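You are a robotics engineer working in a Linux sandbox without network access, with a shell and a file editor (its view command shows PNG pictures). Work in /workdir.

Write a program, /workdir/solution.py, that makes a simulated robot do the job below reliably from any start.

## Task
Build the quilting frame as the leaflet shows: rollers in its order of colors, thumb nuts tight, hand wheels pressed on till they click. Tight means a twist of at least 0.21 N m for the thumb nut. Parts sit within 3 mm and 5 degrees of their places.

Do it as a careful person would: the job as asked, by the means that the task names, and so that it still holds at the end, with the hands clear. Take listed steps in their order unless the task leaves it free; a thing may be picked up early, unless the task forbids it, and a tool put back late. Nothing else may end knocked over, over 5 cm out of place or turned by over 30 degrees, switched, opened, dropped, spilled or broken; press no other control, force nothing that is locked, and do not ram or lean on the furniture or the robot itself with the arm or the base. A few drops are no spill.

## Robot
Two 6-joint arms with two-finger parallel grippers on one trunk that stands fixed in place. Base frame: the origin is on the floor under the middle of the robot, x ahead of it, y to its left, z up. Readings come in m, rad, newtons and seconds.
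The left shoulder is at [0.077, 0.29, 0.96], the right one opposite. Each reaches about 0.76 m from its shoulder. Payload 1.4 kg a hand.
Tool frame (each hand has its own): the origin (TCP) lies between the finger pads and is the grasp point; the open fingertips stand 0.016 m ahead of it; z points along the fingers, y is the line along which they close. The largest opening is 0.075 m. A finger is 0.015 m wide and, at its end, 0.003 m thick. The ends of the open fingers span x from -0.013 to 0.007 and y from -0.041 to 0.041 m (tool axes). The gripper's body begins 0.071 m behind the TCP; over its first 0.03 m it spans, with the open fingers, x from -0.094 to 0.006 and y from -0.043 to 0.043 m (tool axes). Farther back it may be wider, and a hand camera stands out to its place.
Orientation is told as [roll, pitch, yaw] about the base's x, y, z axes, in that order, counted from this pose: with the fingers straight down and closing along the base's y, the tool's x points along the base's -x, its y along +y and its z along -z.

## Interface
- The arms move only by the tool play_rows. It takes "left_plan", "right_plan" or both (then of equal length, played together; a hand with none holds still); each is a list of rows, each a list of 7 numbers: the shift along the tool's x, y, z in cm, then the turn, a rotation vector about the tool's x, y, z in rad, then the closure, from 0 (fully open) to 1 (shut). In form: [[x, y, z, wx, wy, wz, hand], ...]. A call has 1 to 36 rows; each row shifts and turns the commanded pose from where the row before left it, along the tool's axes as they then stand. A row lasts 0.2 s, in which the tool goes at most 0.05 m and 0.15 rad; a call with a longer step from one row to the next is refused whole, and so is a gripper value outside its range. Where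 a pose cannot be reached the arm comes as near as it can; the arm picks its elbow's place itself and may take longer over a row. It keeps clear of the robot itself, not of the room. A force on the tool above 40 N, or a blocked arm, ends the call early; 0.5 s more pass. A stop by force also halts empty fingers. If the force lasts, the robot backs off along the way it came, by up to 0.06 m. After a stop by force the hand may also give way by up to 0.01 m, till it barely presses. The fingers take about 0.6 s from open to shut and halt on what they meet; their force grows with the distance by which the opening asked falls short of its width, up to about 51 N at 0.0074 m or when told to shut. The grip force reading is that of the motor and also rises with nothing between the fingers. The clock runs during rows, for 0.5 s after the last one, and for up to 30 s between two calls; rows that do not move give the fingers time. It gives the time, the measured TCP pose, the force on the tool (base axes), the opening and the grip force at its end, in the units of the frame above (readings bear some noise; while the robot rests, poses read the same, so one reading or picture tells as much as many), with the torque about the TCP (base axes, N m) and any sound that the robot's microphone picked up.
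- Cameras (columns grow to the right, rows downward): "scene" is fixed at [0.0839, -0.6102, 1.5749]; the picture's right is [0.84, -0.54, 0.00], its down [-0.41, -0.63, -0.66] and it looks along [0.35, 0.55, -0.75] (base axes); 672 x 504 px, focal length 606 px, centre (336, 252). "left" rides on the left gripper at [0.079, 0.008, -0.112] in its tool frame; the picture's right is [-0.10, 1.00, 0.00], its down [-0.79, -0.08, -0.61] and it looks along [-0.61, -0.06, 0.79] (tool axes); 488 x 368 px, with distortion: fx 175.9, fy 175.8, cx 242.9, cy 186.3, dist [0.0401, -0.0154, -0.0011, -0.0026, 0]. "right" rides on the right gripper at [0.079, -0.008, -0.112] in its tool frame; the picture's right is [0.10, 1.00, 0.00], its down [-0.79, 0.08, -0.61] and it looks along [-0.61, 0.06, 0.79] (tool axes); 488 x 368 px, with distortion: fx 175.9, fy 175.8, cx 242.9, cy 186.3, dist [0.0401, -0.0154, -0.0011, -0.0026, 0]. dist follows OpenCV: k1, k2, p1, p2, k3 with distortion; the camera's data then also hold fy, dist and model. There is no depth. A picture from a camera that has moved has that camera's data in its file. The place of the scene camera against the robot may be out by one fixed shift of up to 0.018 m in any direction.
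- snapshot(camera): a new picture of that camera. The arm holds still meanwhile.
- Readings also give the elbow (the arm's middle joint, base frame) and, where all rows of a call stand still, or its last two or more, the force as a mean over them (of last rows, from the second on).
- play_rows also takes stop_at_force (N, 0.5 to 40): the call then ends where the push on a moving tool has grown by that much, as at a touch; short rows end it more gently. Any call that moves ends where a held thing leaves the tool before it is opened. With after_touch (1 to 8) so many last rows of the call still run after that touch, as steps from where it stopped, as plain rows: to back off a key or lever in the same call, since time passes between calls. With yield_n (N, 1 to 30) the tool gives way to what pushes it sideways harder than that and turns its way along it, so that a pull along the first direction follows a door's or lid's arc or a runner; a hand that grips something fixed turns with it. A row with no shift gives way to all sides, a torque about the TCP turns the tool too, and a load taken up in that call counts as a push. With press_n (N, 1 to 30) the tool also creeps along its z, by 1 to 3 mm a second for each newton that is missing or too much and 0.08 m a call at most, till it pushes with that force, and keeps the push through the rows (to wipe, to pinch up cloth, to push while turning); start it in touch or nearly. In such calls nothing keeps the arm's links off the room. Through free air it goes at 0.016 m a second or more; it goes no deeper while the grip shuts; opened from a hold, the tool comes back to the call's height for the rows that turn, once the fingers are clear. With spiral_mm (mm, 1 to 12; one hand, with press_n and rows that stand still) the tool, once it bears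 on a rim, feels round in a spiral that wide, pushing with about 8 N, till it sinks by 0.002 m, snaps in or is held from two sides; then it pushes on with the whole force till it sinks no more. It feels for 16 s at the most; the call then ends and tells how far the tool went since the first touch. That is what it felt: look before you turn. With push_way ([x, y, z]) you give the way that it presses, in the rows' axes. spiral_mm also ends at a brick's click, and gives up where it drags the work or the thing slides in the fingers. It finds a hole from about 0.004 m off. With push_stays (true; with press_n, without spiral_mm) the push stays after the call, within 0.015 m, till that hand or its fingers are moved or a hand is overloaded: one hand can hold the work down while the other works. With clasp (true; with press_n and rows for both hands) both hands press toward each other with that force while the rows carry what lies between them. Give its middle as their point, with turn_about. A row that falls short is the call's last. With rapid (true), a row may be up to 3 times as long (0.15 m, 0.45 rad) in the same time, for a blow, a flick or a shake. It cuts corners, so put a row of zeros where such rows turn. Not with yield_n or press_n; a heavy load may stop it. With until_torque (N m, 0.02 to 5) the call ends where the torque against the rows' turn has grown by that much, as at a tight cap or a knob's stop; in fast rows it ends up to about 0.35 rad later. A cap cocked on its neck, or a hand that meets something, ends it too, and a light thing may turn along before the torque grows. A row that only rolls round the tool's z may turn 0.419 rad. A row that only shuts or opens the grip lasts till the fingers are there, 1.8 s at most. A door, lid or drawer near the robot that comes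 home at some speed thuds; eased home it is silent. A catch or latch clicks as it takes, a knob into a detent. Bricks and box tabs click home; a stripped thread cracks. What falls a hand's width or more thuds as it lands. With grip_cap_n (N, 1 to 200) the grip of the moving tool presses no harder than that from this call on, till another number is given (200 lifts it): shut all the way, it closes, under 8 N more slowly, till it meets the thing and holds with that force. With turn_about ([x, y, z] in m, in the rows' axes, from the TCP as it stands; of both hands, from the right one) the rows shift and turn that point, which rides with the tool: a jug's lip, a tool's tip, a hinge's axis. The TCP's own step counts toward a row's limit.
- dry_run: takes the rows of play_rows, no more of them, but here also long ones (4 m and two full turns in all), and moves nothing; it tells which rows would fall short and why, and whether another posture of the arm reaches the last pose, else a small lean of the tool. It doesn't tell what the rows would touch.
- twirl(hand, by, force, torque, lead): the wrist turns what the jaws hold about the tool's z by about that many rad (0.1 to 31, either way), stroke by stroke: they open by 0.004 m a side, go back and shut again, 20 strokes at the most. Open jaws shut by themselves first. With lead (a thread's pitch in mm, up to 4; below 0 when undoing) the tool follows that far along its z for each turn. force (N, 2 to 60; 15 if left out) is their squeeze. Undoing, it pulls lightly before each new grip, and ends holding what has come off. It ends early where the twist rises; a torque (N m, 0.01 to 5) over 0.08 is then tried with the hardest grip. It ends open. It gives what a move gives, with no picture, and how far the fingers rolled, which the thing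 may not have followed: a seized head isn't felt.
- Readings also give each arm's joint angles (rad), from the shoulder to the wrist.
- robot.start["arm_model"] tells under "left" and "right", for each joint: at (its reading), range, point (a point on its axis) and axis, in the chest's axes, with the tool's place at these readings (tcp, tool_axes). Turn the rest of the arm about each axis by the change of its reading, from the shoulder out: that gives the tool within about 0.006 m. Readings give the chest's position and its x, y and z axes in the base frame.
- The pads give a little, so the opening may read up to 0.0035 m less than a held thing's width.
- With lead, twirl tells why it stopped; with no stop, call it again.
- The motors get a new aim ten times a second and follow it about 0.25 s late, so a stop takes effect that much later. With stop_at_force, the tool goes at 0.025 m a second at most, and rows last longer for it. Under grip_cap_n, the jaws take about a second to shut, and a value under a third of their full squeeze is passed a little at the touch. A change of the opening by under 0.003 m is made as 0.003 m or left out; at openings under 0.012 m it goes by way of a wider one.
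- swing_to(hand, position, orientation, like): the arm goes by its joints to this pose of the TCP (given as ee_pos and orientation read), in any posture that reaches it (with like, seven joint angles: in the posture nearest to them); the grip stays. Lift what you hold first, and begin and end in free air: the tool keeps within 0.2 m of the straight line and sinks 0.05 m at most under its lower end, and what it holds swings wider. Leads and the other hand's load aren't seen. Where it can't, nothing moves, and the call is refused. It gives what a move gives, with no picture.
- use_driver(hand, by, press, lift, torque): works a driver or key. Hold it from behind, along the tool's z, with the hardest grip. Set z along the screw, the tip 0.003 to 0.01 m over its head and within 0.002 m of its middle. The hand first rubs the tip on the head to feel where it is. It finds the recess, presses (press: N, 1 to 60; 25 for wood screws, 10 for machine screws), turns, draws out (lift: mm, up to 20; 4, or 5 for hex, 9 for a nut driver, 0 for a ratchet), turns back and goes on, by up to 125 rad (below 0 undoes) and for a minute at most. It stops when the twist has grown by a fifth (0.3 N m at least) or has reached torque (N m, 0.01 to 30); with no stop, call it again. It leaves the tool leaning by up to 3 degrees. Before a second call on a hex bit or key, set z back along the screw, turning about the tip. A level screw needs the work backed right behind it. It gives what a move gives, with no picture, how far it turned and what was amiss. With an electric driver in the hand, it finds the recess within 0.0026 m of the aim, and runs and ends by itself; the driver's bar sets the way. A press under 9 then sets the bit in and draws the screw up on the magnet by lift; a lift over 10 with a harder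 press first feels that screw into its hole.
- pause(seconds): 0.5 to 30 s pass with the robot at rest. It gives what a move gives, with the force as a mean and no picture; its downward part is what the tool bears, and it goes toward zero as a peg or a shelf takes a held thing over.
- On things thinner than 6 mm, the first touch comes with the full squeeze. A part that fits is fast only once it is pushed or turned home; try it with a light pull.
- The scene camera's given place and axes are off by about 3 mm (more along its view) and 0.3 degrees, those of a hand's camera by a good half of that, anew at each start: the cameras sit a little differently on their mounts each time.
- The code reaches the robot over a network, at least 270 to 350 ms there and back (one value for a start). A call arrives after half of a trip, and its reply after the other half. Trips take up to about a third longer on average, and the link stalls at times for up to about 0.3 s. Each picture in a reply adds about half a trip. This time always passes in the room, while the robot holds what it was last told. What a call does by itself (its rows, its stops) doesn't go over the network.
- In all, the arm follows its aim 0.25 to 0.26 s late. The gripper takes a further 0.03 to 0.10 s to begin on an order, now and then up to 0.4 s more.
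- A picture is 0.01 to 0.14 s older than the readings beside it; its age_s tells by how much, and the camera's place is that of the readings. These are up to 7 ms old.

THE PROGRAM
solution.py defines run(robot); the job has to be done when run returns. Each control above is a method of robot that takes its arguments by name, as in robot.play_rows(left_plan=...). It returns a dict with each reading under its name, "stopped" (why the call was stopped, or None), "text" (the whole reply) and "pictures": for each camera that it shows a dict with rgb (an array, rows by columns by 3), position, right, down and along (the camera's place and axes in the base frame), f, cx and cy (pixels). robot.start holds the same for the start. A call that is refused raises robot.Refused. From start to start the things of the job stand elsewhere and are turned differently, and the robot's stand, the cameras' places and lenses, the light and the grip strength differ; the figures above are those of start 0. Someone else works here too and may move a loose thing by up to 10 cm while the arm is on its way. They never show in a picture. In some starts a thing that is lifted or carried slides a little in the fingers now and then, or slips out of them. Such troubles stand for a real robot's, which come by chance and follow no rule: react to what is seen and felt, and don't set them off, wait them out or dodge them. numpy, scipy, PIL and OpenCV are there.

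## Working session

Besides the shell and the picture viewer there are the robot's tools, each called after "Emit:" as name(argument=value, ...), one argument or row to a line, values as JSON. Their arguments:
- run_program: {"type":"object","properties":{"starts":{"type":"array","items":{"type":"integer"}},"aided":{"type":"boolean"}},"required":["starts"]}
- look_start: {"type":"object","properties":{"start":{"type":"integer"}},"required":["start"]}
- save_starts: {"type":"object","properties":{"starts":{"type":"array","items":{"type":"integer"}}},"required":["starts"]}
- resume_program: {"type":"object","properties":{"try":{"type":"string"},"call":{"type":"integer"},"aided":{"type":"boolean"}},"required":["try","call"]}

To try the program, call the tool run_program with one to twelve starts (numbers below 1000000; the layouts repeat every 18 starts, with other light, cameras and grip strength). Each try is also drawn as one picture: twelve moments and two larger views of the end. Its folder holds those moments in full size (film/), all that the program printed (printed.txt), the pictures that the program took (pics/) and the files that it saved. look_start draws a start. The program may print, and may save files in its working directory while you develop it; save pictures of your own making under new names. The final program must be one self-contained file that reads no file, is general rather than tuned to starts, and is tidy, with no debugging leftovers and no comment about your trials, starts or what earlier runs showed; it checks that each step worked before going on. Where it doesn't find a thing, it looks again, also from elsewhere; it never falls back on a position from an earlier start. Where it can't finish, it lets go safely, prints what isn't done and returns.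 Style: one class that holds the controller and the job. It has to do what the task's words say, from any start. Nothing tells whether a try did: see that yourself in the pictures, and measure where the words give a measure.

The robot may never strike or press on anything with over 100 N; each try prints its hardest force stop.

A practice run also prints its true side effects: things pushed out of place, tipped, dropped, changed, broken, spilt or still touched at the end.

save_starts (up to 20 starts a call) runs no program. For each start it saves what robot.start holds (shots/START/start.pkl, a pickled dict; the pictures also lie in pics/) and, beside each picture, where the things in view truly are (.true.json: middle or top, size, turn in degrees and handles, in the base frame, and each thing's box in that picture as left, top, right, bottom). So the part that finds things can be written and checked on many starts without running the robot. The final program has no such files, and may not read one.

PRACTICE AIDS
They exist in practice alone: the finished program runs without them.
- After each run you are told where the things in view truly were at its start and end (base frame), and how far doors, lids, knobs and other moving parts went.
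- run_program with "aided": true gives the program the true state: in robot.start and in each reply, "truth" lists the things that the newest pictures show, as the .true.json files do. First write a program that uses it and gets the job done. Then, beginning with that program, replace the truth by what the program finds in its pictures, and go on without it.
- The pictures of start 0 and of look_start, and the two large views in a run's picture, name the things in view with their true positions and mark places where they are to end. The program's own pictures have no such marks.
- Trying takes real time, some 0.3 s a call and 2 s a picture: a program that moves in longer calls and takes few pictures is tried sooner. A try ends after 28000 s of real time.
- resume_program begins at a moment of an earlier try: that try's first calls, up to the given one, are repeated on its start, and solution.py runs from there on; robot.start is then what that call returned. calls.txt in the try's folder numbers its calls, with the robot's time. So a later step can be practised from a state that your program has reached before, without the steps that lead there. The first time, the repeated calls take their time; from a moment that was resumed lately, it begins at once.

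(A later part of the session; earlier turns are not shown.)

```bash
cd /workdir; ls -la . src dev runs shots | head -120
```

```text
.:
total 48
drwxr-xr-x  9 agent agent 4096 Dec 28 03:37 .
drwxr-xr-x 22 root  root  4096 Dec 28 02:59 ..
drwxr-xr-x  2 agent agent 4096 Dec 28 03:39 dev
drwxr-xr-x  2 agent agent 4096 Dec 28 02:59 pics
drwxr-xr-x 13 agent agent 4096 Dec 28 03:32 runs
drwxr-xr-x 20 agent agent 4096 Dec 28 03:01 shots
-rw-r--r--  1 agent agent 4487 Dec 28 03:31 solution.py
drwxr-xr-x  2 agent agent 4096 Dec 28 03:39 src
drwxr-xr-x  3 agent agent 4096 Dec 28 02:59 start0
drwxr-xr-x  2 agent agent 4096 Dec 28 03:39 v

dev:
total 192
drwxr-xr-x 2 agent agent  4096 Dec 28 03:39 .
drwxr-xr-x 9 agent agent  4096 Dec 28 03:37 ..
-rw-r--r-- 1 agent agent  2643 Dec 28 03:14 ba.py
-rw-r--r-- 1 agent agent 15689 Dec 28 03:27 ba0.pkl
-rw-r--r-- 1 agent agent 15689 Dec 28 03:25 ba16.pkl
-rw-r--r-- 1 agent agent 15689 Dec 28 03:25 ba4.pkl
-rw-r--r-- 1 agent agent 15689 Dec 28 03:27 ba9.pkl
-rw-r--r-- 1 agent agent  1777 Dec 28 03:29 ctl0.py
-rw-r--r-- 1 agent agent   830 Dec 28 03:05 e1.py
-rw-r--r-- 1 agent agent  1573 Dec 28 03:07 e2.py
-rw-r--r-- 1 agent agent  1462 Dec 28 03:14 e3.py
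-rw-r--r-- 1 agent agent  2743 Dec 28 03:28 e4.py
-rw-r--r-- 1 agent agent   798 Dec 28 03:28 e5.py
-rw-r--r-- 1 agent agent  1622 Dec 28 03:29 e6.py
-rw-r--r-- 1 agent agent   894 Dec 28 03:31 e7.py
-rw-r--r-- 1 agent agent  1238 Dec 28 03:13 f1.py
-rw-r--r-- 1 agent agent  1550 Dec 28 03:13 f2.py
-rw-r--r-- 1 agent agent  1029 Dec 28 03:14 f3.py
-rw-r--r-- 1 agent agent  1920 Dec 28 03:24 f4.py
-rw-r--r-- 1 agent agent  2534 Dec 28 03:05 kin.py
-rw-r--r-- 1 agent agent  1049 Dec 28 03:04 kin0.py
-rw-r--r-- 1 agent agent  1816 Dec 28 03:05 kin_.py
-rw-r--r-- 1 agent agent  2736 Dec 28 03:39 lib.py
-rw-r--r-- 1 agent agent   449 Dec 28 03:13 load.py
-rw-r--r-- 1 agent agent  4245 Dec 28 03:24 models.py
-rw-r--r-- 1 agent agent   786 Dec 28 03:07 mont.py
-rw-r--r-- 1 agent agent   457 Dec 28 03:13 mount.pkl
-rw-r--r-- 1 agent agent  1014 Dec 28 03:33 plot.py
-rw-r--r-- 1 agent agent  1035 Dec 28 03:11 stiff.py
-rw-r--r-- 1 agent agent   951 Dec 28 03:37 t1.py
-rw-r--r-- 1 agent agent   656 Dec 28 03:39 t2.py
-rw-r--r-- 1 agent agent  1232 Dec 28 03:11 tri.py
-rw-r--r-- 1 agent agent  9298 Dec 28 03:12 vis.py

runs:
total 52
drwxr-xr-x 13 agent agent 4096 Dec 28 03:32 .
drwxr-xr-x  9 agent agent 4096 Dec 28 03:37 ..
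drwxr-xr-x  3 agent agent 4096 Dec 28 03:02 002_start11
drwxr-xr-x  4 agent agent 4096 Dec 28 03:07 003_start2
drwxr-xr-x  4 agent agent 4096 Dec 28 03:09 004_start2
drwxr-xr-x  4 agent agent 4096 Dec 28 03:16 005_start0
drwxr-xr-x  4 agent agent 4096 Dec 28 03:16 005_start16
drwxr-xr-x  4 agent agent 4096 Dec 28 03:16 005_start4
drwxr-xr-x  4 agent agent 4096 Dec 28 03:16 005_start9
drwxr-xr-x  4 agent agent 4096 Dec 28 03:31 006_start2
drwxr-xr-x  4 agent agent 4096 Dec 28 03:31 006_start7
drwxr-xr-x  4 agent agent 4096 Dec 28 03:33 007_start2
drwxr-xr-x  4 agent agent 4096 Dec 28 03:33 007_start7

shots:
total 80
drwxr-xr-x 20 agent agent 4096 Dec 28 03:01 .
drwxr-xr-x  9 agent agent 4096 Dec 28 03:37 ..
drwxr-xr-x  3 agent agent 4096 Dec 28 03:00 0
drwxr-xr-x  3 agent agent 4096 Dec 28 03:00 1
drwxr-xr-x  3 agent agent 4096 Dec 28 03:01 10
drwxr-xr-x  3 agent agent 4096 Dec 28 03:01 11
drwxr-xr-x  3 agent agent 4096 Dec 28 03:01 12
drwxr-xr-x  3 agent agent 4096 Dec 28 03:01 13
drwxr-xr-x  3 agent agent 4096 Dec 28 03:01 14
drwxr-xr-x  3 agent agent 4096 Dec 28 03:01 15
drwxr-xr-x  3 agent agent 4096 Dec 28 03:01 16
drwxr-xr-x  3 agent agent 4096 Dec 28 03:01 17
drwxr-xr-x  3 agent agent 4096 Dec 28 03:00 2
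drwxr-xr-x  3 agent agent 4096 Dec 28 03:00 3
drwxr-xr-x  3 agent agent 4096 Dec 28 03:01 4
drwxr-xr-x  3 agent agent 4096 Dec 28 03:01 5
drwxr-xr-x  3 agent agent 4096 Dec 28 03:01 6
drwxr-xr-x  3 agent agent 4096 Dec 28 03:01 7
drwxr-xr-x  3 agent agent 4096 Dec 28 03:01 8
drwxr-xr-x  3 agent agent 4096 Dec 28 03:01 9

src:
total 48
drwxr-xr-x 2 agent agent 4096 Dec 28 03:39 .
drwxr-xr-x 9 agent agent 4096 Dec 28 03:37 ..
-rw-r--r-- 1 agent agent 4917 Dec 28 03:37 a_geo.py
-rw-r--r-- 1 agent agent 7508 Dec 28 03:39 b_shapes.py
-rw-r--r-- 1 agent agent 9672 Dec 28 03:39 c_vision.py
-rw-r--r-- 1 agent agent 9194 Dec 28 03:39 e_belief.py
```

```bash
cd /workdir; cat src/a_geo.py src/b_shapes.py
```

```text
"""Builds the quilting frame: cheeks, rollers, cap rails, washers, thumb nuts and hand wheels.

Every thing is a few convex solids. Their outlines are matched to the edges in each picture, and one
Kalman filter holds the places of all things together with the errors of the arms and cameras.
Grasps and paths are chosen by inverse kinematics against a height map of what stands on the table.
"""
import itertools
from types import SimpleNamespace as Bag

import cv2
import numpy as np
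from scipy.spatial import ConvexHull
from scipy.spatial.transform import Rotation

MM = 1e-3
DEG = np.pi / 180
TABLE = 0.74
ARMS = ("left", "right")
X, Y, Z = range(3)


# ---------------------------------------------------------------- poses

def frame(R=np.eye(3), p=(0, 0, 0)):
    T = np.eye(4)
    T[:3, :3], T[:3, 3] = R, p
    return T


def shift(x, y, z):
    return frame(p=(x, y, z))


def turn(axis, angle):
    """The rotation about a coordinate axis, for one angle or an array of them."""
    T = np.tile(np.eye(4), np.shape(angle) + (1, 1))
    i, j = (axis + 1) % 3, (axis + 2) % 3
    T[..., i, i] = T[..., j, j] = np.cos(angle)
    T[..., j, i] = np.sin(angle)
    T[..., i, j] = -T[..., j, i]
    return T


def inv(T):
    return np.linalg.inv(T)


def apply(T, P):
    """Points carried by one pose, or by each of many."""
    moved = np.asarray(P) @ np.swapaxes(T[..., :3, :3], -1, -2)
    return moved + (T[:3, 3] if T.ndim == 2 else T[..., None, :3, 3])


def norm(v):
    return np.linalg.norm(v, axis=-1)


def unit(v):
    return v / np.maximum(norm(v), 1e-12)[..., None]


def nudge(T, d):
    """The pose shifted by d[:3] and turned about its own origin by the rotation vector d[3:]."""
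    return frame(Rotation.from_rotvec(d[3:]).as_matrix() @ T[:3, :3], T[:3, 3] + d[:3])


def gap(A, B):
    """The nudge that takes B to A."""
    return np.r_[A[:3, 3] - B[:3, 3], Rotation.from_matrix(A[:3, :3] @ B[:3, :3].T).as_rotvec()]


def between(A, B, count):
    """Evenly spaced poses after A, the last of them B."""
    d = gap(B, A)
    return np.array([nudge(A, d * (i + 1) / count) for i in range(count)])


def heading(T):
    return np.arctan2(T[1, 0], T[0, 0])


def spread(mm, degrees):
    """Standard deviations of a pose; each argument is one number or three."""
    return np.r_[np.ones(3) * mm * MM, np.ones(3) * degrees * DEG]


# ---------------------------------------------------------------- arms

DOWN = turn(Y, np.pi)
SHOULDER = {"left": shift(0.06, 0.3, 0), "right": shift(0.06, -0.3, 0)}
UPPER_ARM, FOREARM, WRIST, HAND = 0.264, (0.245, 0, 0.06), 0.074, (-0.044, 0, -0.1663)
JOINT_AXES = (Z, Y, Y, Y, X, Z)
JOINT_LOW = np.array([-2.583, -1.535, -1.14, -3.106, -1.535, -2.059])
JOINT_HIGH = np.array([2.583, 2.059, 1.483, -0.035, 1.535, 2.059])
BACKLASH = np.array([0.1, 0, 0, 0.04, 0.09, 0.07]) * DEG
WRIST_SAG = np.array([0, 0, 0, 0.3, 0.8, 0]) * DEG
WRIST_LAG = np.array([0, 0, 0, 0.008, 0.008, 0.012])
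STROKE = 0.075


def links(root, angles):
    """The frames of the six joints and of the tool, for one posture or many."""
    steps = ((0, 0, 0), (0.02, 0, 0), (0, 0, UPPER_ARM), FOREARM, (0, 0, -WRIST), (0, 0, 0))
    frames = [root]
    for i, (axis, step) in enumerate(zip(JOINT_AXES, steps)):
        frames.append(frames[-1] @ shift(*step) @ turn(axis, angles[..., i]))
    return frames[1:] + [frames[-1] @ shift(*HAND) @ DOWN]


def posture(root, T):
    """The joint angles for tool poses; a pose out of reach gives an elbow past its limit."""
    W = inv(root) @ T @ DOWN @ inv(shift(*HAND))
    swing = np.arctan2(W[..., 1, 3], W[..., 0, 3])
    M = turn(Z, -swing) @ W
    pitch = np.arctan2(M[..., 0, 2], M[..., 2, 2])
    out, up = M[..., 0, 3] + WRIST * np.sin(pitch) - 0.02, M[..., 2, 3] + WRIST * np.cos(pitch)
    d, a, b = np.hypot(out, up), UPPER_ARM, norm(FOREARM)
    shoulder = np.arctan2(out, up) - np.arccos(np.clip((a * a + d * d - b * b) / (2 * a * d), -1, 1))
    elbow = np.arccos(np.clip((d * d - a * a - b * b) / (2 * a * b), -1, 1)) - np.arctan2(FOREARM[0], FOREARM[2])
    lean, roll = np.arcsin(np.clip(-M[..., 1, 2], -1, 1)), np.arctan2(M[..., 1, 0], M[..., 1, 1])
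    return np.stack([swing, shoulder, elbow, pitch - shoulder - elbow, lean, roll], -1)


def leeway(angles):
    """How far the joint nearest to a limit is from it."""
    return np.minimum(angles - JOINT_LOW, JOINT_HIGH - angles).min(-1)


def droop(root, angles):
    """How far the hand's weight bends the wrist joints."""
    frames = links(root, angles)
    mass = (frames[-1] @ (-0.04, 0, -0.11, 1))[..., :3]
    torque = [np.sum(np.cross(mass - F[..., :3, 3], (0, 0, -8.8)) * F[..., :3, k], -1)
              for F, k in zip(frames, JOINT_AXES)]
    return WRIST_SAG * np.stack(torque, -1)


def pointing(position, yaw, tilt):
    """A tool pose with the fingers tipped forward from straight down."""
    return shift(*position) @ turn(Z, yaw) @ turn(Y, -tilt) @ DOWN


# ---------------------------------------------------------------- shapes

PAINTS = {
    "table": (105, 120, 138), "pine": (180, 142, 90), "beech": (180, 120, 70), "walnut": (92, 56, 38),
    "tape": (215, 175, 20), "zinc": (135, 132, 126), "black": (44, 44, 44), "red": (140, 36, 36),
    "orange": (225, 90, 12), "white": (190, 180, 165), "blue": (34, 68, 124), "hole": (28, 16, 10),
    "steel": None, "unknown": None, "robot": None,
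}
PAINT = {name: i for i, name in enumerate(PAINTS)}
COLORS = ("orange", "white", "blue")

BOARD_TOP, STUD_TOP = 0.018, 0.105
STUD_X, STUD_Y = 0.093, 0.1
CHEEK_HEIGHT, RAIL_HEIGHT, WASHER_HEIGHT, NUT_HEIGHT, WHEEL_HEIGHT = 0.055, 0.014, 0.002, 0.017, 0.018
NOTCHES, NOTCH_DEPTH = (-0.058, 0, 0.058), 0.0125
JOURNAL, LONG_END, SHORT_END = 0.006, -0.125, 0.1122
CRADLE_AXIS, RIB_TOP = 0.02, 0.015
LEAFLET_WIDTH, LEAFLET_LENGTH, LEAFLET_LEAN = 0.42, 0.318, 21 * DEG


def hull(corners, paint):
    """A convex solid, without outline."""
    corners = np.array(corners, float)
    shell = ConvexHull(corners)
    planes = shell.equations[np.unique(shell.equations.round(5), axis=0, return_index=True)[1]]
    centre = (corners.min(0) + corners.max(0)) / 2
    return Bag(corners=corners, faces=corners[shell.simplices], planes=planes, paint=PAINT[paint], centre=centre,
               radius=norm(corners - centre).max(), lines=np.zeros((0, 7)), lathe=None)


def line(a, b):
    """Samples of a straight edge: place, direction and length of each."""
    length = norm(b - a)
    count = int(np.ceil(length / 0.002))
    t = (np.arange(count)[:, None] + 0.5) / count
    return np.c_[a + t * (b - a), np.tile(np.r_[(b - a) / length, length / count], (count, 1))]


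def box(x, y, z, paint, T=np.eye(4)):
    corners = apply(T, list(itertools.product(x, y, z)))
    solid = hull(corners, paint)
    pairs = [(i, i | bit) for i in range(8) for bit in (1, 2, 4) if not i & bit and (z[1] - z[0] > MM or i & 1)]
    solid.lines = np.vstack([line(corners[i], corners[j]) for i, j in pairs])
    return solid


def lathe(profile, paint, T=np.eye(4), rims=(0, -1)):
    """A round solid about the z axis of T, from its (height, radius) pairs."""
    def ring(z, r, count):
        a = np.arange(count) * 2 * np.pi / count
        place, way = np.c_[r * np.cos(a), r * np.sin(a), z + 0 * a], np.c_[-np.sin(a), np.cos(a), 0 * a]
        return np.c_[apply(T, place), way @ T[:3, :3].T, np.full(count, 2 * np.pi * r / count)]

    solid = hull(np.vstack([ring(z, r * 1.004, 24)[:, :3] for z, r in profile]), paint)
    solid.lines = np.vstack([solid.lines] + [ring(*profile[i], 48) for i in rims])
    solid.lathe = T, np.vstack([line(np.r_[a, 0], np.r_[b, 0]) for a, b in zip(profile, profile[1:])])
    return solid


def rod(low, high, radius, paint, T=np.eye(4)):
    return lathe([(low, radius), (high, radius)], paint, T)


def spot(radius, x, z, paint="hole"):
    """The mouth of a bore, as a painted disc."""
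    solid = lathe([(z - 0.1 * MM, radius), (z + 0.03 * MM, radius)], paint, shift(x, 0, 0), rims=(1,))
    solid.lathe = None
    return solid


def both(half, middle=0):
    return middle - half, middle + half


def skin(solids, step):
    """Points all over the surface of the solids, about a step apart."""
    points = []
    for a, b, c in np.concatenate([solid.faces for solid in solids]):
        n = int(np.ceil(2 * norm(np.array([b - a, c - a, c - b])).max() / step))
        u, v = np.triu_indices(n + 1)
        points.append(a + u[:, None] / n * (b - a) + (n - v[:, None]) / n * (c - a))
    points = np.vstack(points)
    corners = np.vstack([solid.corners for solid in solids if len(solid.corners) < 20] + [np.zeros((0, 3))])
    return np.vstack([corners, points[np.unique(np.rint(points / step), axis=0, return_index=True)[1]]])


def make_shapes():
    """The solids of each kind of thing. Long things lie along x; a roller's origin is on its axis."""
    stud = [(BOARD_TOP, 0.0029), (STUD_TOP - 0.0025, 0.0029), (STUD_TOP - 0.0006, 0.0022), (STUD_TOP + 0.0004, 0.0006)]
    teeth = np.r_[-0.108, np.ravel([both(0.0066, x) for x in NOTCHES]), 0.108].reshape(-1, 2)
    sill = CHEEK_HEIGHT - NOTCH_DEPTH
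    axle = turn(Y, 90 * DEG)
    shapes = {
        "base": [box(both(0.1124), both(0.1248), (0.005, BOARD_TOP), "pine"),
                 box((-0.1067, -0.0907), both(0.08), (BOARD_TOP, BOARD_TOP + 0.2 * MM), "tape")]
        + [lathe(stud, "steel", shift(x, y, 0), rims=()) for x in both(STUD_X) for y in both(STUD_Y)],
        "cheek": [box(both(0.108), both(0.01), (0, sill), "beech")]
        + [box(x, both(0.01), (sill, CHEEK_HEIGHT), "beech") for x in teeth]
        + [spot(0.0038, x, CHEEK_HEIGHT) for x in both(STUD_X)],
        "rail": [box(both(0.108), both(0.01), (0, RAIL_HEIGHT), "walnut")]
        + [spot(0.0038, x, RAIL_HEIGHT) for x in both(STUD_X)],
        "washer": [rod(0, WASHER_HEIGHT, 0.011, "zinc"), spot(0.0035, 0, WASHER_HEIGHT, "unknown")],
        "nut": [rod(0, 0.006, 0.008, "black"), rod(0.006, NUT_HEIGHT, 0.0133, "black"), spot(0.0031, 0, NUT_HEIGHT)],
        "wheel": [rod(0, 0.0145, 0.0153, "red"), rod(0.0145, WHEEL_HEIGHT - 0.3 * MM, 0.0143, "red")],
        "cradle": [box(both(0.115), both(0.075), (0, 0.005), "pine")]
        + [box(both(0.005, x), both(0.075), (0.005, 0.014), "pine") for x in both(0.1)]
        + [box(both(0.005, x), both(0.003, y), (0.014, 0.023), "pine")
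           for x in both(0.1) for middle in (-0.052, 0, 0.052) for y in both(0.01, middle)],
        "strip": [box(both(0.105), both(0.022), (0, 0.005), "pine"),
                  box(both(0.1), both(0.0025), (0.005, RIB_TOP), "pine")],
        "leaflet": [box((0, 0.002), both(LEAFLET_WIDTH / 2), (0, LEAFLET_LENGTH), "white", turn(Y, LEAFLET_LEAN))],
    }
    for color in COLORS:
        shapes[color] = [rod(LONG_END, SHORT_END, JOURNAL, "pine", axle), rod(-0.0888, 0.0888, 0.0115, "pine", axle),
                         rod(-0.0797, 0.0797, 0.0125, color, axle)]
    return shapes


def make_finger(side):
    """One finger with its slide, its pad in the plane y = 0."""
    tip = [(x, y, 0.016) for x in (-0.006, 0.007) for y in (0, 0.003)]
    knuckle = [(-0.026, 0, -0.017), (-0.02, 0.004, -0.017), (0.007, 0, -0.017), (0.007, 0.007, -0.017)]
    root = [(-0.042, 0, -0.045), (-0.078, 0, -0.06), (0.008, 0, -0.06), (0.009, 0.026, -0.058), (-0.078, 0.024, -0.06)]
    slide = list(itertools.product((-0.08, 0.005), (-0.02, 0.024), (-0.075, -0.06)))
    return [hull(np.array(part) * (1, side, 1), "robot") for part in (tip + knuckle, knuckle + root, slide)]


SHAPES = make_shapes()
SKINS = {kind: skin(solids, 0.006) for kind, solids in SHAPES.items() if kind != "leaflet"}
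SIZES = {kind: max(norm(solid.corners[:, :2]).max() for solid in solids) for kind, solids in SHAPES.items()}
FINGERS = {side: make_finger(side) for side in (-1, 1)}
PALM = [box((-0.094, 0.006), both(0.043), (-0.088, -0.071), "robot"),
        rod(-0.2, -0.088, 0.03, "robot", shift(-0.044, 0, 0))]
LENS = [box(both(0.013), both(0.013, 0), (-0.026, 0), "robot", shift(0.079, 0, -0.112) @ turn(Y, -38 * DEG)),
        box((-0.02, 0.085), both(0.008), (-0.13, -0.117), "robot")]
LIMBS = {1: [box(both(0.04), both(0.04), (-0.04, UPPER_ARM + 0.04), "robot")],
         2: [box((-0.04, 0.06), both(0.045), (-0.04, 0.09), "robot"),
             box((0.03, 0.28), both(0.035), (0.025, 0.095), "robot")],
         3: [box((-0.033, 0.09), both(0.032), (-0.106, -0.04), "robot"),
             box(both(0.033), both(0.035), (-0.04, 0.033), "robot")]}
```

```bash
cd /workdir; cat src/c_vision.py src/e_belief.py
```

```text
# ---------------------------------------------------------------- pictures

def tone(rgb):
    """Log brightness and two log color ratios; differences of it do not depend on exposure or cast."""
    r, g, b = np.moveaxis(np.log(np.asarray(rgb, np.float32) + 6), -1, 0)
    return np.stack([(r + g + b) * 0.133, (r - g) * 1.2, (r + g) / 2 - b], -1)


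TONES = np.array([tone(rgb) if rgb else [np.nan] * 3 for rgb in PAINTS.values()])


def make_view(picture):
    axes = Rotation.from_matrix(np.c_[picture["right"], picture["down"], picture["along"]]).as_matrix()
    rgb = np.asarray(picture["rgb"], np.float32)
    return Bag(T=frame(axes, picture["position"]), rgb=rgb, tone=tone(cv2.GaussianBlur(rgb, (0, 0), 0.7)),
               focal=np.array([picture["f"], picture.get("fy", picture["f"])]), size=np.array(rgb.shape[1::-1]),
               middle=np.array([picture["cx"], picture["cy"]]) - 0.5, dist=picture.get("dist", np.zeros(5)))


def distort(view, m):
    x, y = m[..., 0], m[..., 1]
    k1, k2, p1, p2, k3 = view.dist
    r = x * x + y * y
    gain = 1 + r * (k1 + r * (k2 + r * k3))
    return np.stack([x * gain + 2 * p1 * x * y + p2 * (r + 2 * x * x),
                     y * gain + 2 * p2 * x * y + p1 * (r + 2 * y * y)], -1)


def project(view, P):
    """The pixels of points; far outside the picture for points that the lens does not take in."""
    Q = apply(inv(view.T), P)
    m = Q[..., :2] / np.maximum(Q[..., 2:], 1e-6)
    outside = norm(m)[..., None] > 1.85
    return np.where(outside, -1e3, distort(view, np.where(outside, 0, m)) * view.focal + view.middle)


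def rays(view, pixels):
    seen = (pixels - view.middle) / view.focal
    m = seen
    for _ in range(4):
        m = m + seen - distort(view, m)
    return unit(np.concatenate([m, np.ones_like(m[..., :1])], -1)) @ view.T[:3, :3].T


def in_picture(view, pixels, border=4):
    return np.all((pixels > border) & (pixels < view.size - 1 - border), -1)


def cast(eye, ways, bodies):
    """For each ray the depth, body, paint and normal of the first solid it meets; bodies are (pose, solids)."""
    depth, normal = np.full(len(ways), 9.0), np.zeros((len(ways), 3))
    body, paint = np.full(len(ways), -1), np.full(len(ways), PAINT["unknown"])
    for i, (T, solids) in enumerate(bodies):
        origin, local = (eye - T[:3, 3]) @ T[:3, :3], ways @ T[:3, :3]
        for solid in solids:
            centre = solid.centre - origin
            along = local @ centre
            near = np.flatnonzero((centre @ centre - along ** 2 < solid.radius ** 2) & (along - solid.radius < depth))
            if not len(near):
                continue
            slope = local[near] @ solid.planes[:, :3].T + 1e-12
            cross = -(solid.planes[:, :3] @ origin + solid.planes[:, 3]) / slope
            entries = np.where(slope < 0, cross, -9)
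            face, entry = entries.argmax(1), entries.max(1)
            hit = (entry < np.where(slope > 0, cross, 9).min(1)) & (entry > 0) & (entry < depth[near])
            near = near[hit]
            depth[near], body[near], paint[near] = entry[hit], i, solid.paint
            normal[near] = solid.planes[face[hit], :3] @ T[:3, :3].T
    return depth, body, paint, normal


def outline(solid, eye):
    """Samples of a solid's edges and of its silhouette as seen from the eye."""
    if solid.lathe is None:
        return solid.lines
    T, profile = solid.lathe
    z, r, _, dz, dr, _, length = np.tile(profile, (2, 1)).T
    e = apply(inv(T), eye)
    cosine = (r - dr / dz * (z - e[2])) / max(np.hypot(e[0], e[1]), 1e-9)
    a = np.arctan2(e[1], e[0]) + np.repeat([1, -1], len(profile)) * np.arccos(np.clip(cosine, -1, 1))
    place = np.c_[r * np.cos(a), r * np.sin(a), z]
    way = unit(np.cross(np.c_[np.cos(a), np.sin(a), -dr / dz], place - e))
    return np.vstack([solid.lines, np.c_[apply(T, place), way @ T[:3, :3].T, length][np.abs(cosine) < 1]])


def sample_outline(view, T, solids, most):
    """A body's outline, thinned out evenly in the picture: point, normal in the picture and weight."""
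    lines = np.vstack([outline(solid, apply(inv(T), view.T[:3, 3])) for solid in solids])
    P = apply(T, lines[:, :3])
    pixels = project(view, P)
    way = (project(view, P + 1e-4 * lines[:, 3:6] @ T[:3, :3].T) - pixels) / 1e-4
    length = np.minimum(norm(way) * lines[:, 6], 6) * in_picture(view, pixels)
    pitch = max(2, length.sum() / most)
    keep = np.diff(np.floor(np.r_[0, length.cumsum()] / pitch)) > 0
    return np.c_[lines[:, :3], P, unit(way)[:, ::-1] * (1, -1), np.full(len(P), min(pitch / 3, 1.5))][keep]


def visible_edges(view, bodies, count, most=500):
    """The edge samples that the picture should show of the first bodies, with the change of tone across each."""
    samples = [sample_outline(view, T, solids, most) for T, solids in bodies[:count]]
    owner = np.repeat(np.arange(count), [len(rows) for rows in samples])
    local, P, across, weight = np.split(np.vstack(samples), [3, 6, 8], axis=1)
    probes = project(view, P) + np.array([-2.2, -0.5, 0.5, 2.2])[:, None, None] * across
    depth, body, paint, normal = (a.reshape(4, len(P), *a.shape[1:])
                                  for a in cast(view.T[:3, 3], rays(view, probes).reshape(-1, 3), bodies))

    def alike(a, b):
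        smooth = (np.sum(normal[a] * normal[b], 1) > 0.5) | np.isin(paint[a], (PAINT["steel"], PAINT["unknown"]))
        return (paint[a] == paint[b]) & smooth

    far = norm(P - view.T[:3, 3])
    play = MM + 3 * far / view.focal[0]
    own = ((body[1:3] == owner) & (np.abs(depth[1:3] - far) < play)).any(0) & (depth[1:3].min(0) > far - play)
    change = TONES[paint[2]] - TONES[paint[1]]
    change[:, 0] += 0.22 * (normal[2, :, 2].clip(0) - normal[1, :, 2].clip(0))
    weight = weight[:, 0] * np.where(alike(0, 1) & alike(2, 3), 1, 0.3) * np.where(paint[1] == paint[2], 0.4, 1)
    edges = Bag(owner=owner, local=local, across=across, change=np.nan_to_num(change), weight=weight)
    return subset(edges, own & ~alike(1, 2) & ~(paint == PAINT["robot"]).any(0))


def subset(edges, keep):
    return Bag(**{key: value[keep] for key, value in vars(edges).items()})


def profiles(image, edges, offsets):
    """The picture along each edge's normal."""
    grid = (edges.pixels[:, None] + offsets[:, None] * edges.across[:, None]).astype(np.float32)
    side = (edges.across[:, None, ::-1] * (0.7, -0.7)).astype(np.float32)
    return sum(cv2.remap(image, grid + k * side, None, cv2.INTER_CUBIC, borderMode=cv2.BORDER_REPLICATE)
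               for k in (-1, 1)) / 2


def likeness(view, edges, offsets):
    """From 0 to 1: how well the picture shows each edge's change of tone at these evenly spaced offsets."""
    n = int(round(1 / (offsets[1] - offsets[0])))
    wide = profiles(view.tone, edges, offsets[0] - 1 + np.arange(len(offsets) + 2 * n) / n)
    step = wide[:, 2 * n:] - wide[:, :-2 * n]
    size, expected = norm(step), norm(edges.change)[:, None]
    along = np.einsum("ijk,ik->ij", step, unit(edges.change)).clip(0)
    strength = np.where(expected > 0.08, along ** 3 / (size ** 2 + 1e-9), 0.7 * size)
    return strength ** 2 / (strength ** 2 + (0.3 * expected).clip(0.07, 0.25) ** 2)


def locate(view, edges, reach):
    """The offset in pixels of the nearest fitting edge from each sample, and how much to trust it."""
    offsets = np.arange(-reach - 0.5, reach + 0.51, 0.25)
    wide = profiles(view.rgb, edges, offsets[0] - 0.75 + np.arange(len(offsets) + 6) / 4)
    slope, like = norm(wide[:, 6:] - wide[:, :-6]), likeness(view, edges, offsets)
    peak = (slope[:, 1:-1] >= slope[:, :-2]) & (slope[:, 1:-1] > slope[:, 2:])
    merit = peak * (like * np.sqrt(slope) * np.exp(-(offsets / reach) ** 2))[:, 1:-1]
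    i, j = np.arange(len(slope)), merit.argmax(1) + 1
    a, b, c = slope[i, j - 1], slope[i, j], slope[i, j + 1]
    offset = offsets[j] + 0.25 * np.clip(0.5 * (a - c) / np.minimum(a - 2 * b + c, -1e-6), -1, 1)
    return offset, (merit.max(1) > 0) * like[i, j] * b * b / (b * b + 100)


def place_edges(view, edges, poses):
    """Sets the samples' pixels for these poses of their bodies, and how a twist of its body moves each."""
    P = apply(poses[edges.owner], edges.local[:, None])[:, 0]
    edges.pixels = project(view, P)
    moved = project(view, P + 1e-5 * np.eye(3)[:, None]) - edges.pixels
    push = np.sum(moved * edges.across, -1).T.clip(-0.2, 0.2) / 1e-5
    edges.lever = np.c_[push, np.cross(P, push)]


def search(view, edges, effect, rng, rounds=7, count=500):
    """The mix of modes, in standard deviations, that best lays the edges on the picture (cross-entropy search)."""
    reach = min(60, np.ceil(3 * np.sqrt(np.mean(np.sum(effect ** 2, 1))) + 2))
    offsets = np.arange(-reach, reach + 0.1, 0.5)
    like = likeness(view, edges, offsets).astype(np.float32)
    like[:, [0, -1]] = 0
    modes = effect.shape[1]
    mean, best, width = np.zeros(modes), np.zeros(modes), np.eye(modes)
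    starts = np.arange(len(effect)) * len(offsets)
    for _ in range(rounds):
        blur = max(0.6, 0.6 * np.sqrt(np.average(np.sum((effect @ width) ** 2, 1), weights=edges.weight)))
        soft = cv2.GaussianBlur(like, (2 * int(3 * blur) + 1, 1), blur).ravel()
        tries = np.vstack([best, mean + rng.standard_normal((count, modes)) @ width.T])
        cells = (2 * (tries @ effect.T + reach) + 0.5).clip(0, len(offsets) - 1).astype(int)
        merit = soft[starts + cells] @ edges.weight
        top = tries[np.argsort(0.003 * merit.max() * np.sum(tries ** 2, 1) - merit)[:count // 14]]
        best, mean = top[0], top.mean(0)
        width = np.linalg.cholesky(1.2 * np.atleast_2d(np.cov(top.T)) + 0.03 * width @ width.T)
    return mean


# ---------------------------------------------------------------- the builder

SLACK = spread(0.7, 0.15)
RESTING = np.array([1, 1, 0.02, 0.02, 0.02, 1])


class Trouble(Exception):
    """A step did not work out."""


class Builder:
    def __init__(self, robot):
        self.robot = robot
        self.reply = robot.start
        self.rng = np.random.default_rng(0)
        self.cov = np.zeros((0, 0))
        self.nodes, self.things = [], []
        self.table = None
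        self.scene = self.add_node(make_view(robot.start["pictures"]["scene"]).T, None, spread(11, 0.3))
        self.arms = {name: self.add_arm(name) for name in ARMS}

    # ------------------------------------------------------------ what is believed to be where

    def add_node(self, T, parent, sigma, **more):
        """A pose that the filter estimates, given in the frame of its parent."""
        n = len(self.cov)
        self.cov = np.pad(self.cov, (0, 6))
        self.cov[n:, n:] = np.diag(sigma ** 2)
        self.nodes.append(Bag(T=T, parent=parent, at=slice(n, n + 6), arm=None))
        vars(self.nodes[-1]).update(more)
        return self.nodes[-1]

    def add_arm(self, name):
        """The chain from an arm's foot to its camera; the joints' node holds their offsets in place of a pose."""
        arm = Bag(name=name, foot=shift(*self.reply["chest position"]) @ SHOULDER[name], play=np.zeros(6), held=None)
        reading = self.reading(arm)
        arm.angles = arm.seen_at = posture(arm.foot, reading)
        arm.command, arm.opening, arm.closure = reading, STROKE, 0.0
        arm.mount = inv(reading) @ make_view(self.reply["pictures"][name]).T
        arm.root = self.add_node(arm.foot, None, spread((9, 5, 5), 0.8))
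        arm.joints = self.add_node(np.zeros(6), arm.root, np.array([0.7, 1, 0.7, 2.6, 1.5, 1.2]) * DEG, arm=arm)
        arm.tool = self.add_node(np.eye(4), arm.joints, SLACK)
        arm.lens = self.add_node(arm.mount, arm.tool, spread((1.6, 1.3, 2), 0.2))
        return arm

    def add_thing(self, kind, T, sigma):
        self.things.append(self.add_node(T, None, sigma, kind=kind, lost=False, fitted=False))
        return self.things[-1]

    def reading(self, arm):
        R = Rotation.from_euler("xyz", self.reply[arm.name + "_orientation"]).as_matrix()
        return frame(R, self.reply[arm.name + "_ee_pos"]) @ DOWN

    def bend(self, arm, angles):
        """What the joints truly stand at, less what they read."""
        return arm.joints.T + arm.play + droop(arm.foot, angles)

    def chain(self, node):
        """A node's pose in the world, and the twist that each entry of the filter's state gives it."""
        if node is None:
            return np.eye(4), np.zeros((6, len(self.cov)))
        above, effect = self.chain(node.parent)
        if node.arm:
            *joints, T = links(above, node.arm.angles + self.bend(node.arm, node.arm.angles))
            axes = np.array([F[:3, k] for F, k in zip(joints, JOINT_AXES)])
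            effect[:, node.at] = np.c_[np.cross([F[:3, 3] for F in joints], axes), axes].T
        else:
            T, R = above @ node.T, above[:3, :3]
            effect[:, node.at] = np.block([[R, np.cross(T[:3, 3], R.T).T], [0 * R, R]])
        return T, effect

    def pose(self, node):
        return self.chain(node)[0]

    def loosen(self, node, sigma):
        self.cov[node.at, node.at] += np.diag(sigma ** 2)

    def attach(self, node, parent, sigma, T=None):
        """Hands a thing to a new parent, where it is or at the world pose T, and forgets how well that was known."""
        node.T = inv(self.pose(parent)) @ (self.pose(node) if T is None else T)
        node.parent = parent
        self.cov[node.at] = self.cov[:, node.at] = 0
        self.loosen(node, sigma)

    def correct(self, before, change):
        for node, T in zip(self.nodes, before):
            node.T = T + change[node.at] if node.arm else nudge(T, change[node.at])

    def forget_slack(self, arm):
        """The arm's local error fades as it moves away from where the last picture measured it."""
        kept = np.exp(-norm(arm.angles - arm.seen_at) / 0.5)
        arm.tool.T = nudge(np.eye(4), kept * gap(arm.tool.T, np.eye(4)))
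        self.cov[arm.tool.at] *= kept
        self.cov[:, arm.tool.at] *= kept
        self.loosen(arm.tool, SLACK * np.sqrt(1.3 - kept ** 2))
        arm.seen_at = arm.angles

    def robot_bodies(self, camera):
        bodies = []
        for arm in self.arms.values():
            T = self.pose(arm.tool)
            bodies += [(T, PALM)] + [(T @ shift(0, side * arm.opening / 2, 0), FINGERS[side]) for side in FINGERS]
            if camera is not arm.lens:
                joints = links(arm.root.T, arm.angles + arm.joints.T)
                bodies += [(T, LENS)] + [(joints[i], solids) for i, solids in LIMBS.items()]
        return bodies

    def edges_in(self, view, camera, things):
        view.T = self.pose(camera)
        others = [thing for thing in self.things if not thing.lost and not any(thing is t for t in things)]
        bodies = [(self.pose(thing), SHAPES[thing.kind]) for thing in things + others]
        return visible_edges(view, bodies + self.robot_bodies(camera) + [(np.eye(4), [self.table.solid])], len(things))

    def linearize(self, view, camera, things, edges):
        """Places the edges; returns the twist against the camera that the state gives each thing."""
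        view.T, moved = self.chain(camera)
        poses, effects = zip(*map(self.chain, things))
        place_edges(view, edges, np.array(poses))
        return np.vstack([effect - moved for effect in effects])

    def fit(self, view, camera, things, least):
        """Lays the things' outlines on the picture and, if they match well enough, takes the result in."""
        before, change = [node.T for node in self.nodes], np.zeros(len(self.cov))
        edges = self.edges_in(view, camera, things)
        for thing in things:
            thing.shown, thing.match = 0, 0
        for scale in (1, 0.3, 0, 0, 0):
            if edges.weight.sum() < 4:
                self.correct(before, 0 * change)
                return False
            effect = self.linearize(view, camera, things, edges)
            lever = np.zeros((len(edges.owner), len(things), 6))
            lever[np.arange(len(lever)), edges.owner] = edges.lever
            lever = lever.reshape(len(lever), -1)
            link = self.cov @ effect.T
            prior = effect @ link
            if scale:
                sizes, modes = np.linalg.eig(prior @ (lever.T * edges.weight) @ lever / edges.weight.sum())
                order = [i for i in np.argsort(-sizes.real)[:7] if sizes[i].real * scale ** 2 > 0.25]
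                if not order or sizes[order[0]].real * scale ** 2 < 0.8:
                    continue
                pull = (lever.T * edges.weight) @ lever @ modes[:, order].real
                moves = scale * link @ pull / np.sqrt(np.sum(pull * (prior @ pull), 0))
                change = change + moves @ search(view, edges, lever @ effect @ moves, self.rng)
                self.correct(before, change)
                edges = self.edges_in(view, camera, things)
                continue
            offset, trust = locate(view, edges, 2)
            aim, rest = offset + lever @ effect @ change, offset
            for width in (1, 0.5, 0.4):
                weight = edges.weight * trust / (1 + (rest / width) ** 2) ** 2 / 0.6 ** 2
                info = (lever.T * weight) @ lever
                gain = link @ np.linalg.inv(np.eye(len(info)) + info @ prior)
                change = gain @ (lever.T * weight) @ aim
                rest = aim - lever @ effect @ change
            self.correct(before, change)
        good = edges.weight * np.minimum(2 * trust, 1) / (1 + (rest / 0.8) ** 4)
        for i, thing in enumerate(things):
            thing.shown = edges.weight[edges.owner == i].sum()
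            thing.match = good[edges.owner == i].sum() / max(thing.shown, 1e-9)
        view.edges.append((edges, rest))
        if good.sum() < least * edges.weight.sum():
            self.correct(before, 0 * change)
            return False
        self.cov = self.cov - gain @ info @ link.T
        self.cov = (self.cov + self.cov.T) / 2
        return True

    def doubt(self, thing):
        """How far off, roughly, the ends of a thing may be against its parent."""
        return np.sqrt(np.diag(self.cov)[thing.at] @ np.repeat([1, SIZES[thing.kind] ** 2], 3))

    def absorb(self, view, camera):
        """Fits the well-known things together, which settles the camera, and then each doubtful one."""
        view.edges = []
        things = sorted((thing for thing in self.things if not thing.lost), key=lambda thing: -SIZES[thing.kind])
        sure = [thing for thing in things if self.doubt(thing) < 3 * MM]
        for thing in sure:
            self.loosen(thing, spread(0.06, 0.02) * RESTING)
        doubtful = [thing for thing in things if not any(thing is t for t in sure)]
        view.settled = bool(sure) and self.fit(view, camera, sure, 0.35)
        for thing in doubtful:
            view.settled |= self.fit(view, camera, [thing], 0.45)
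        view.T = self.pose(camera)
```

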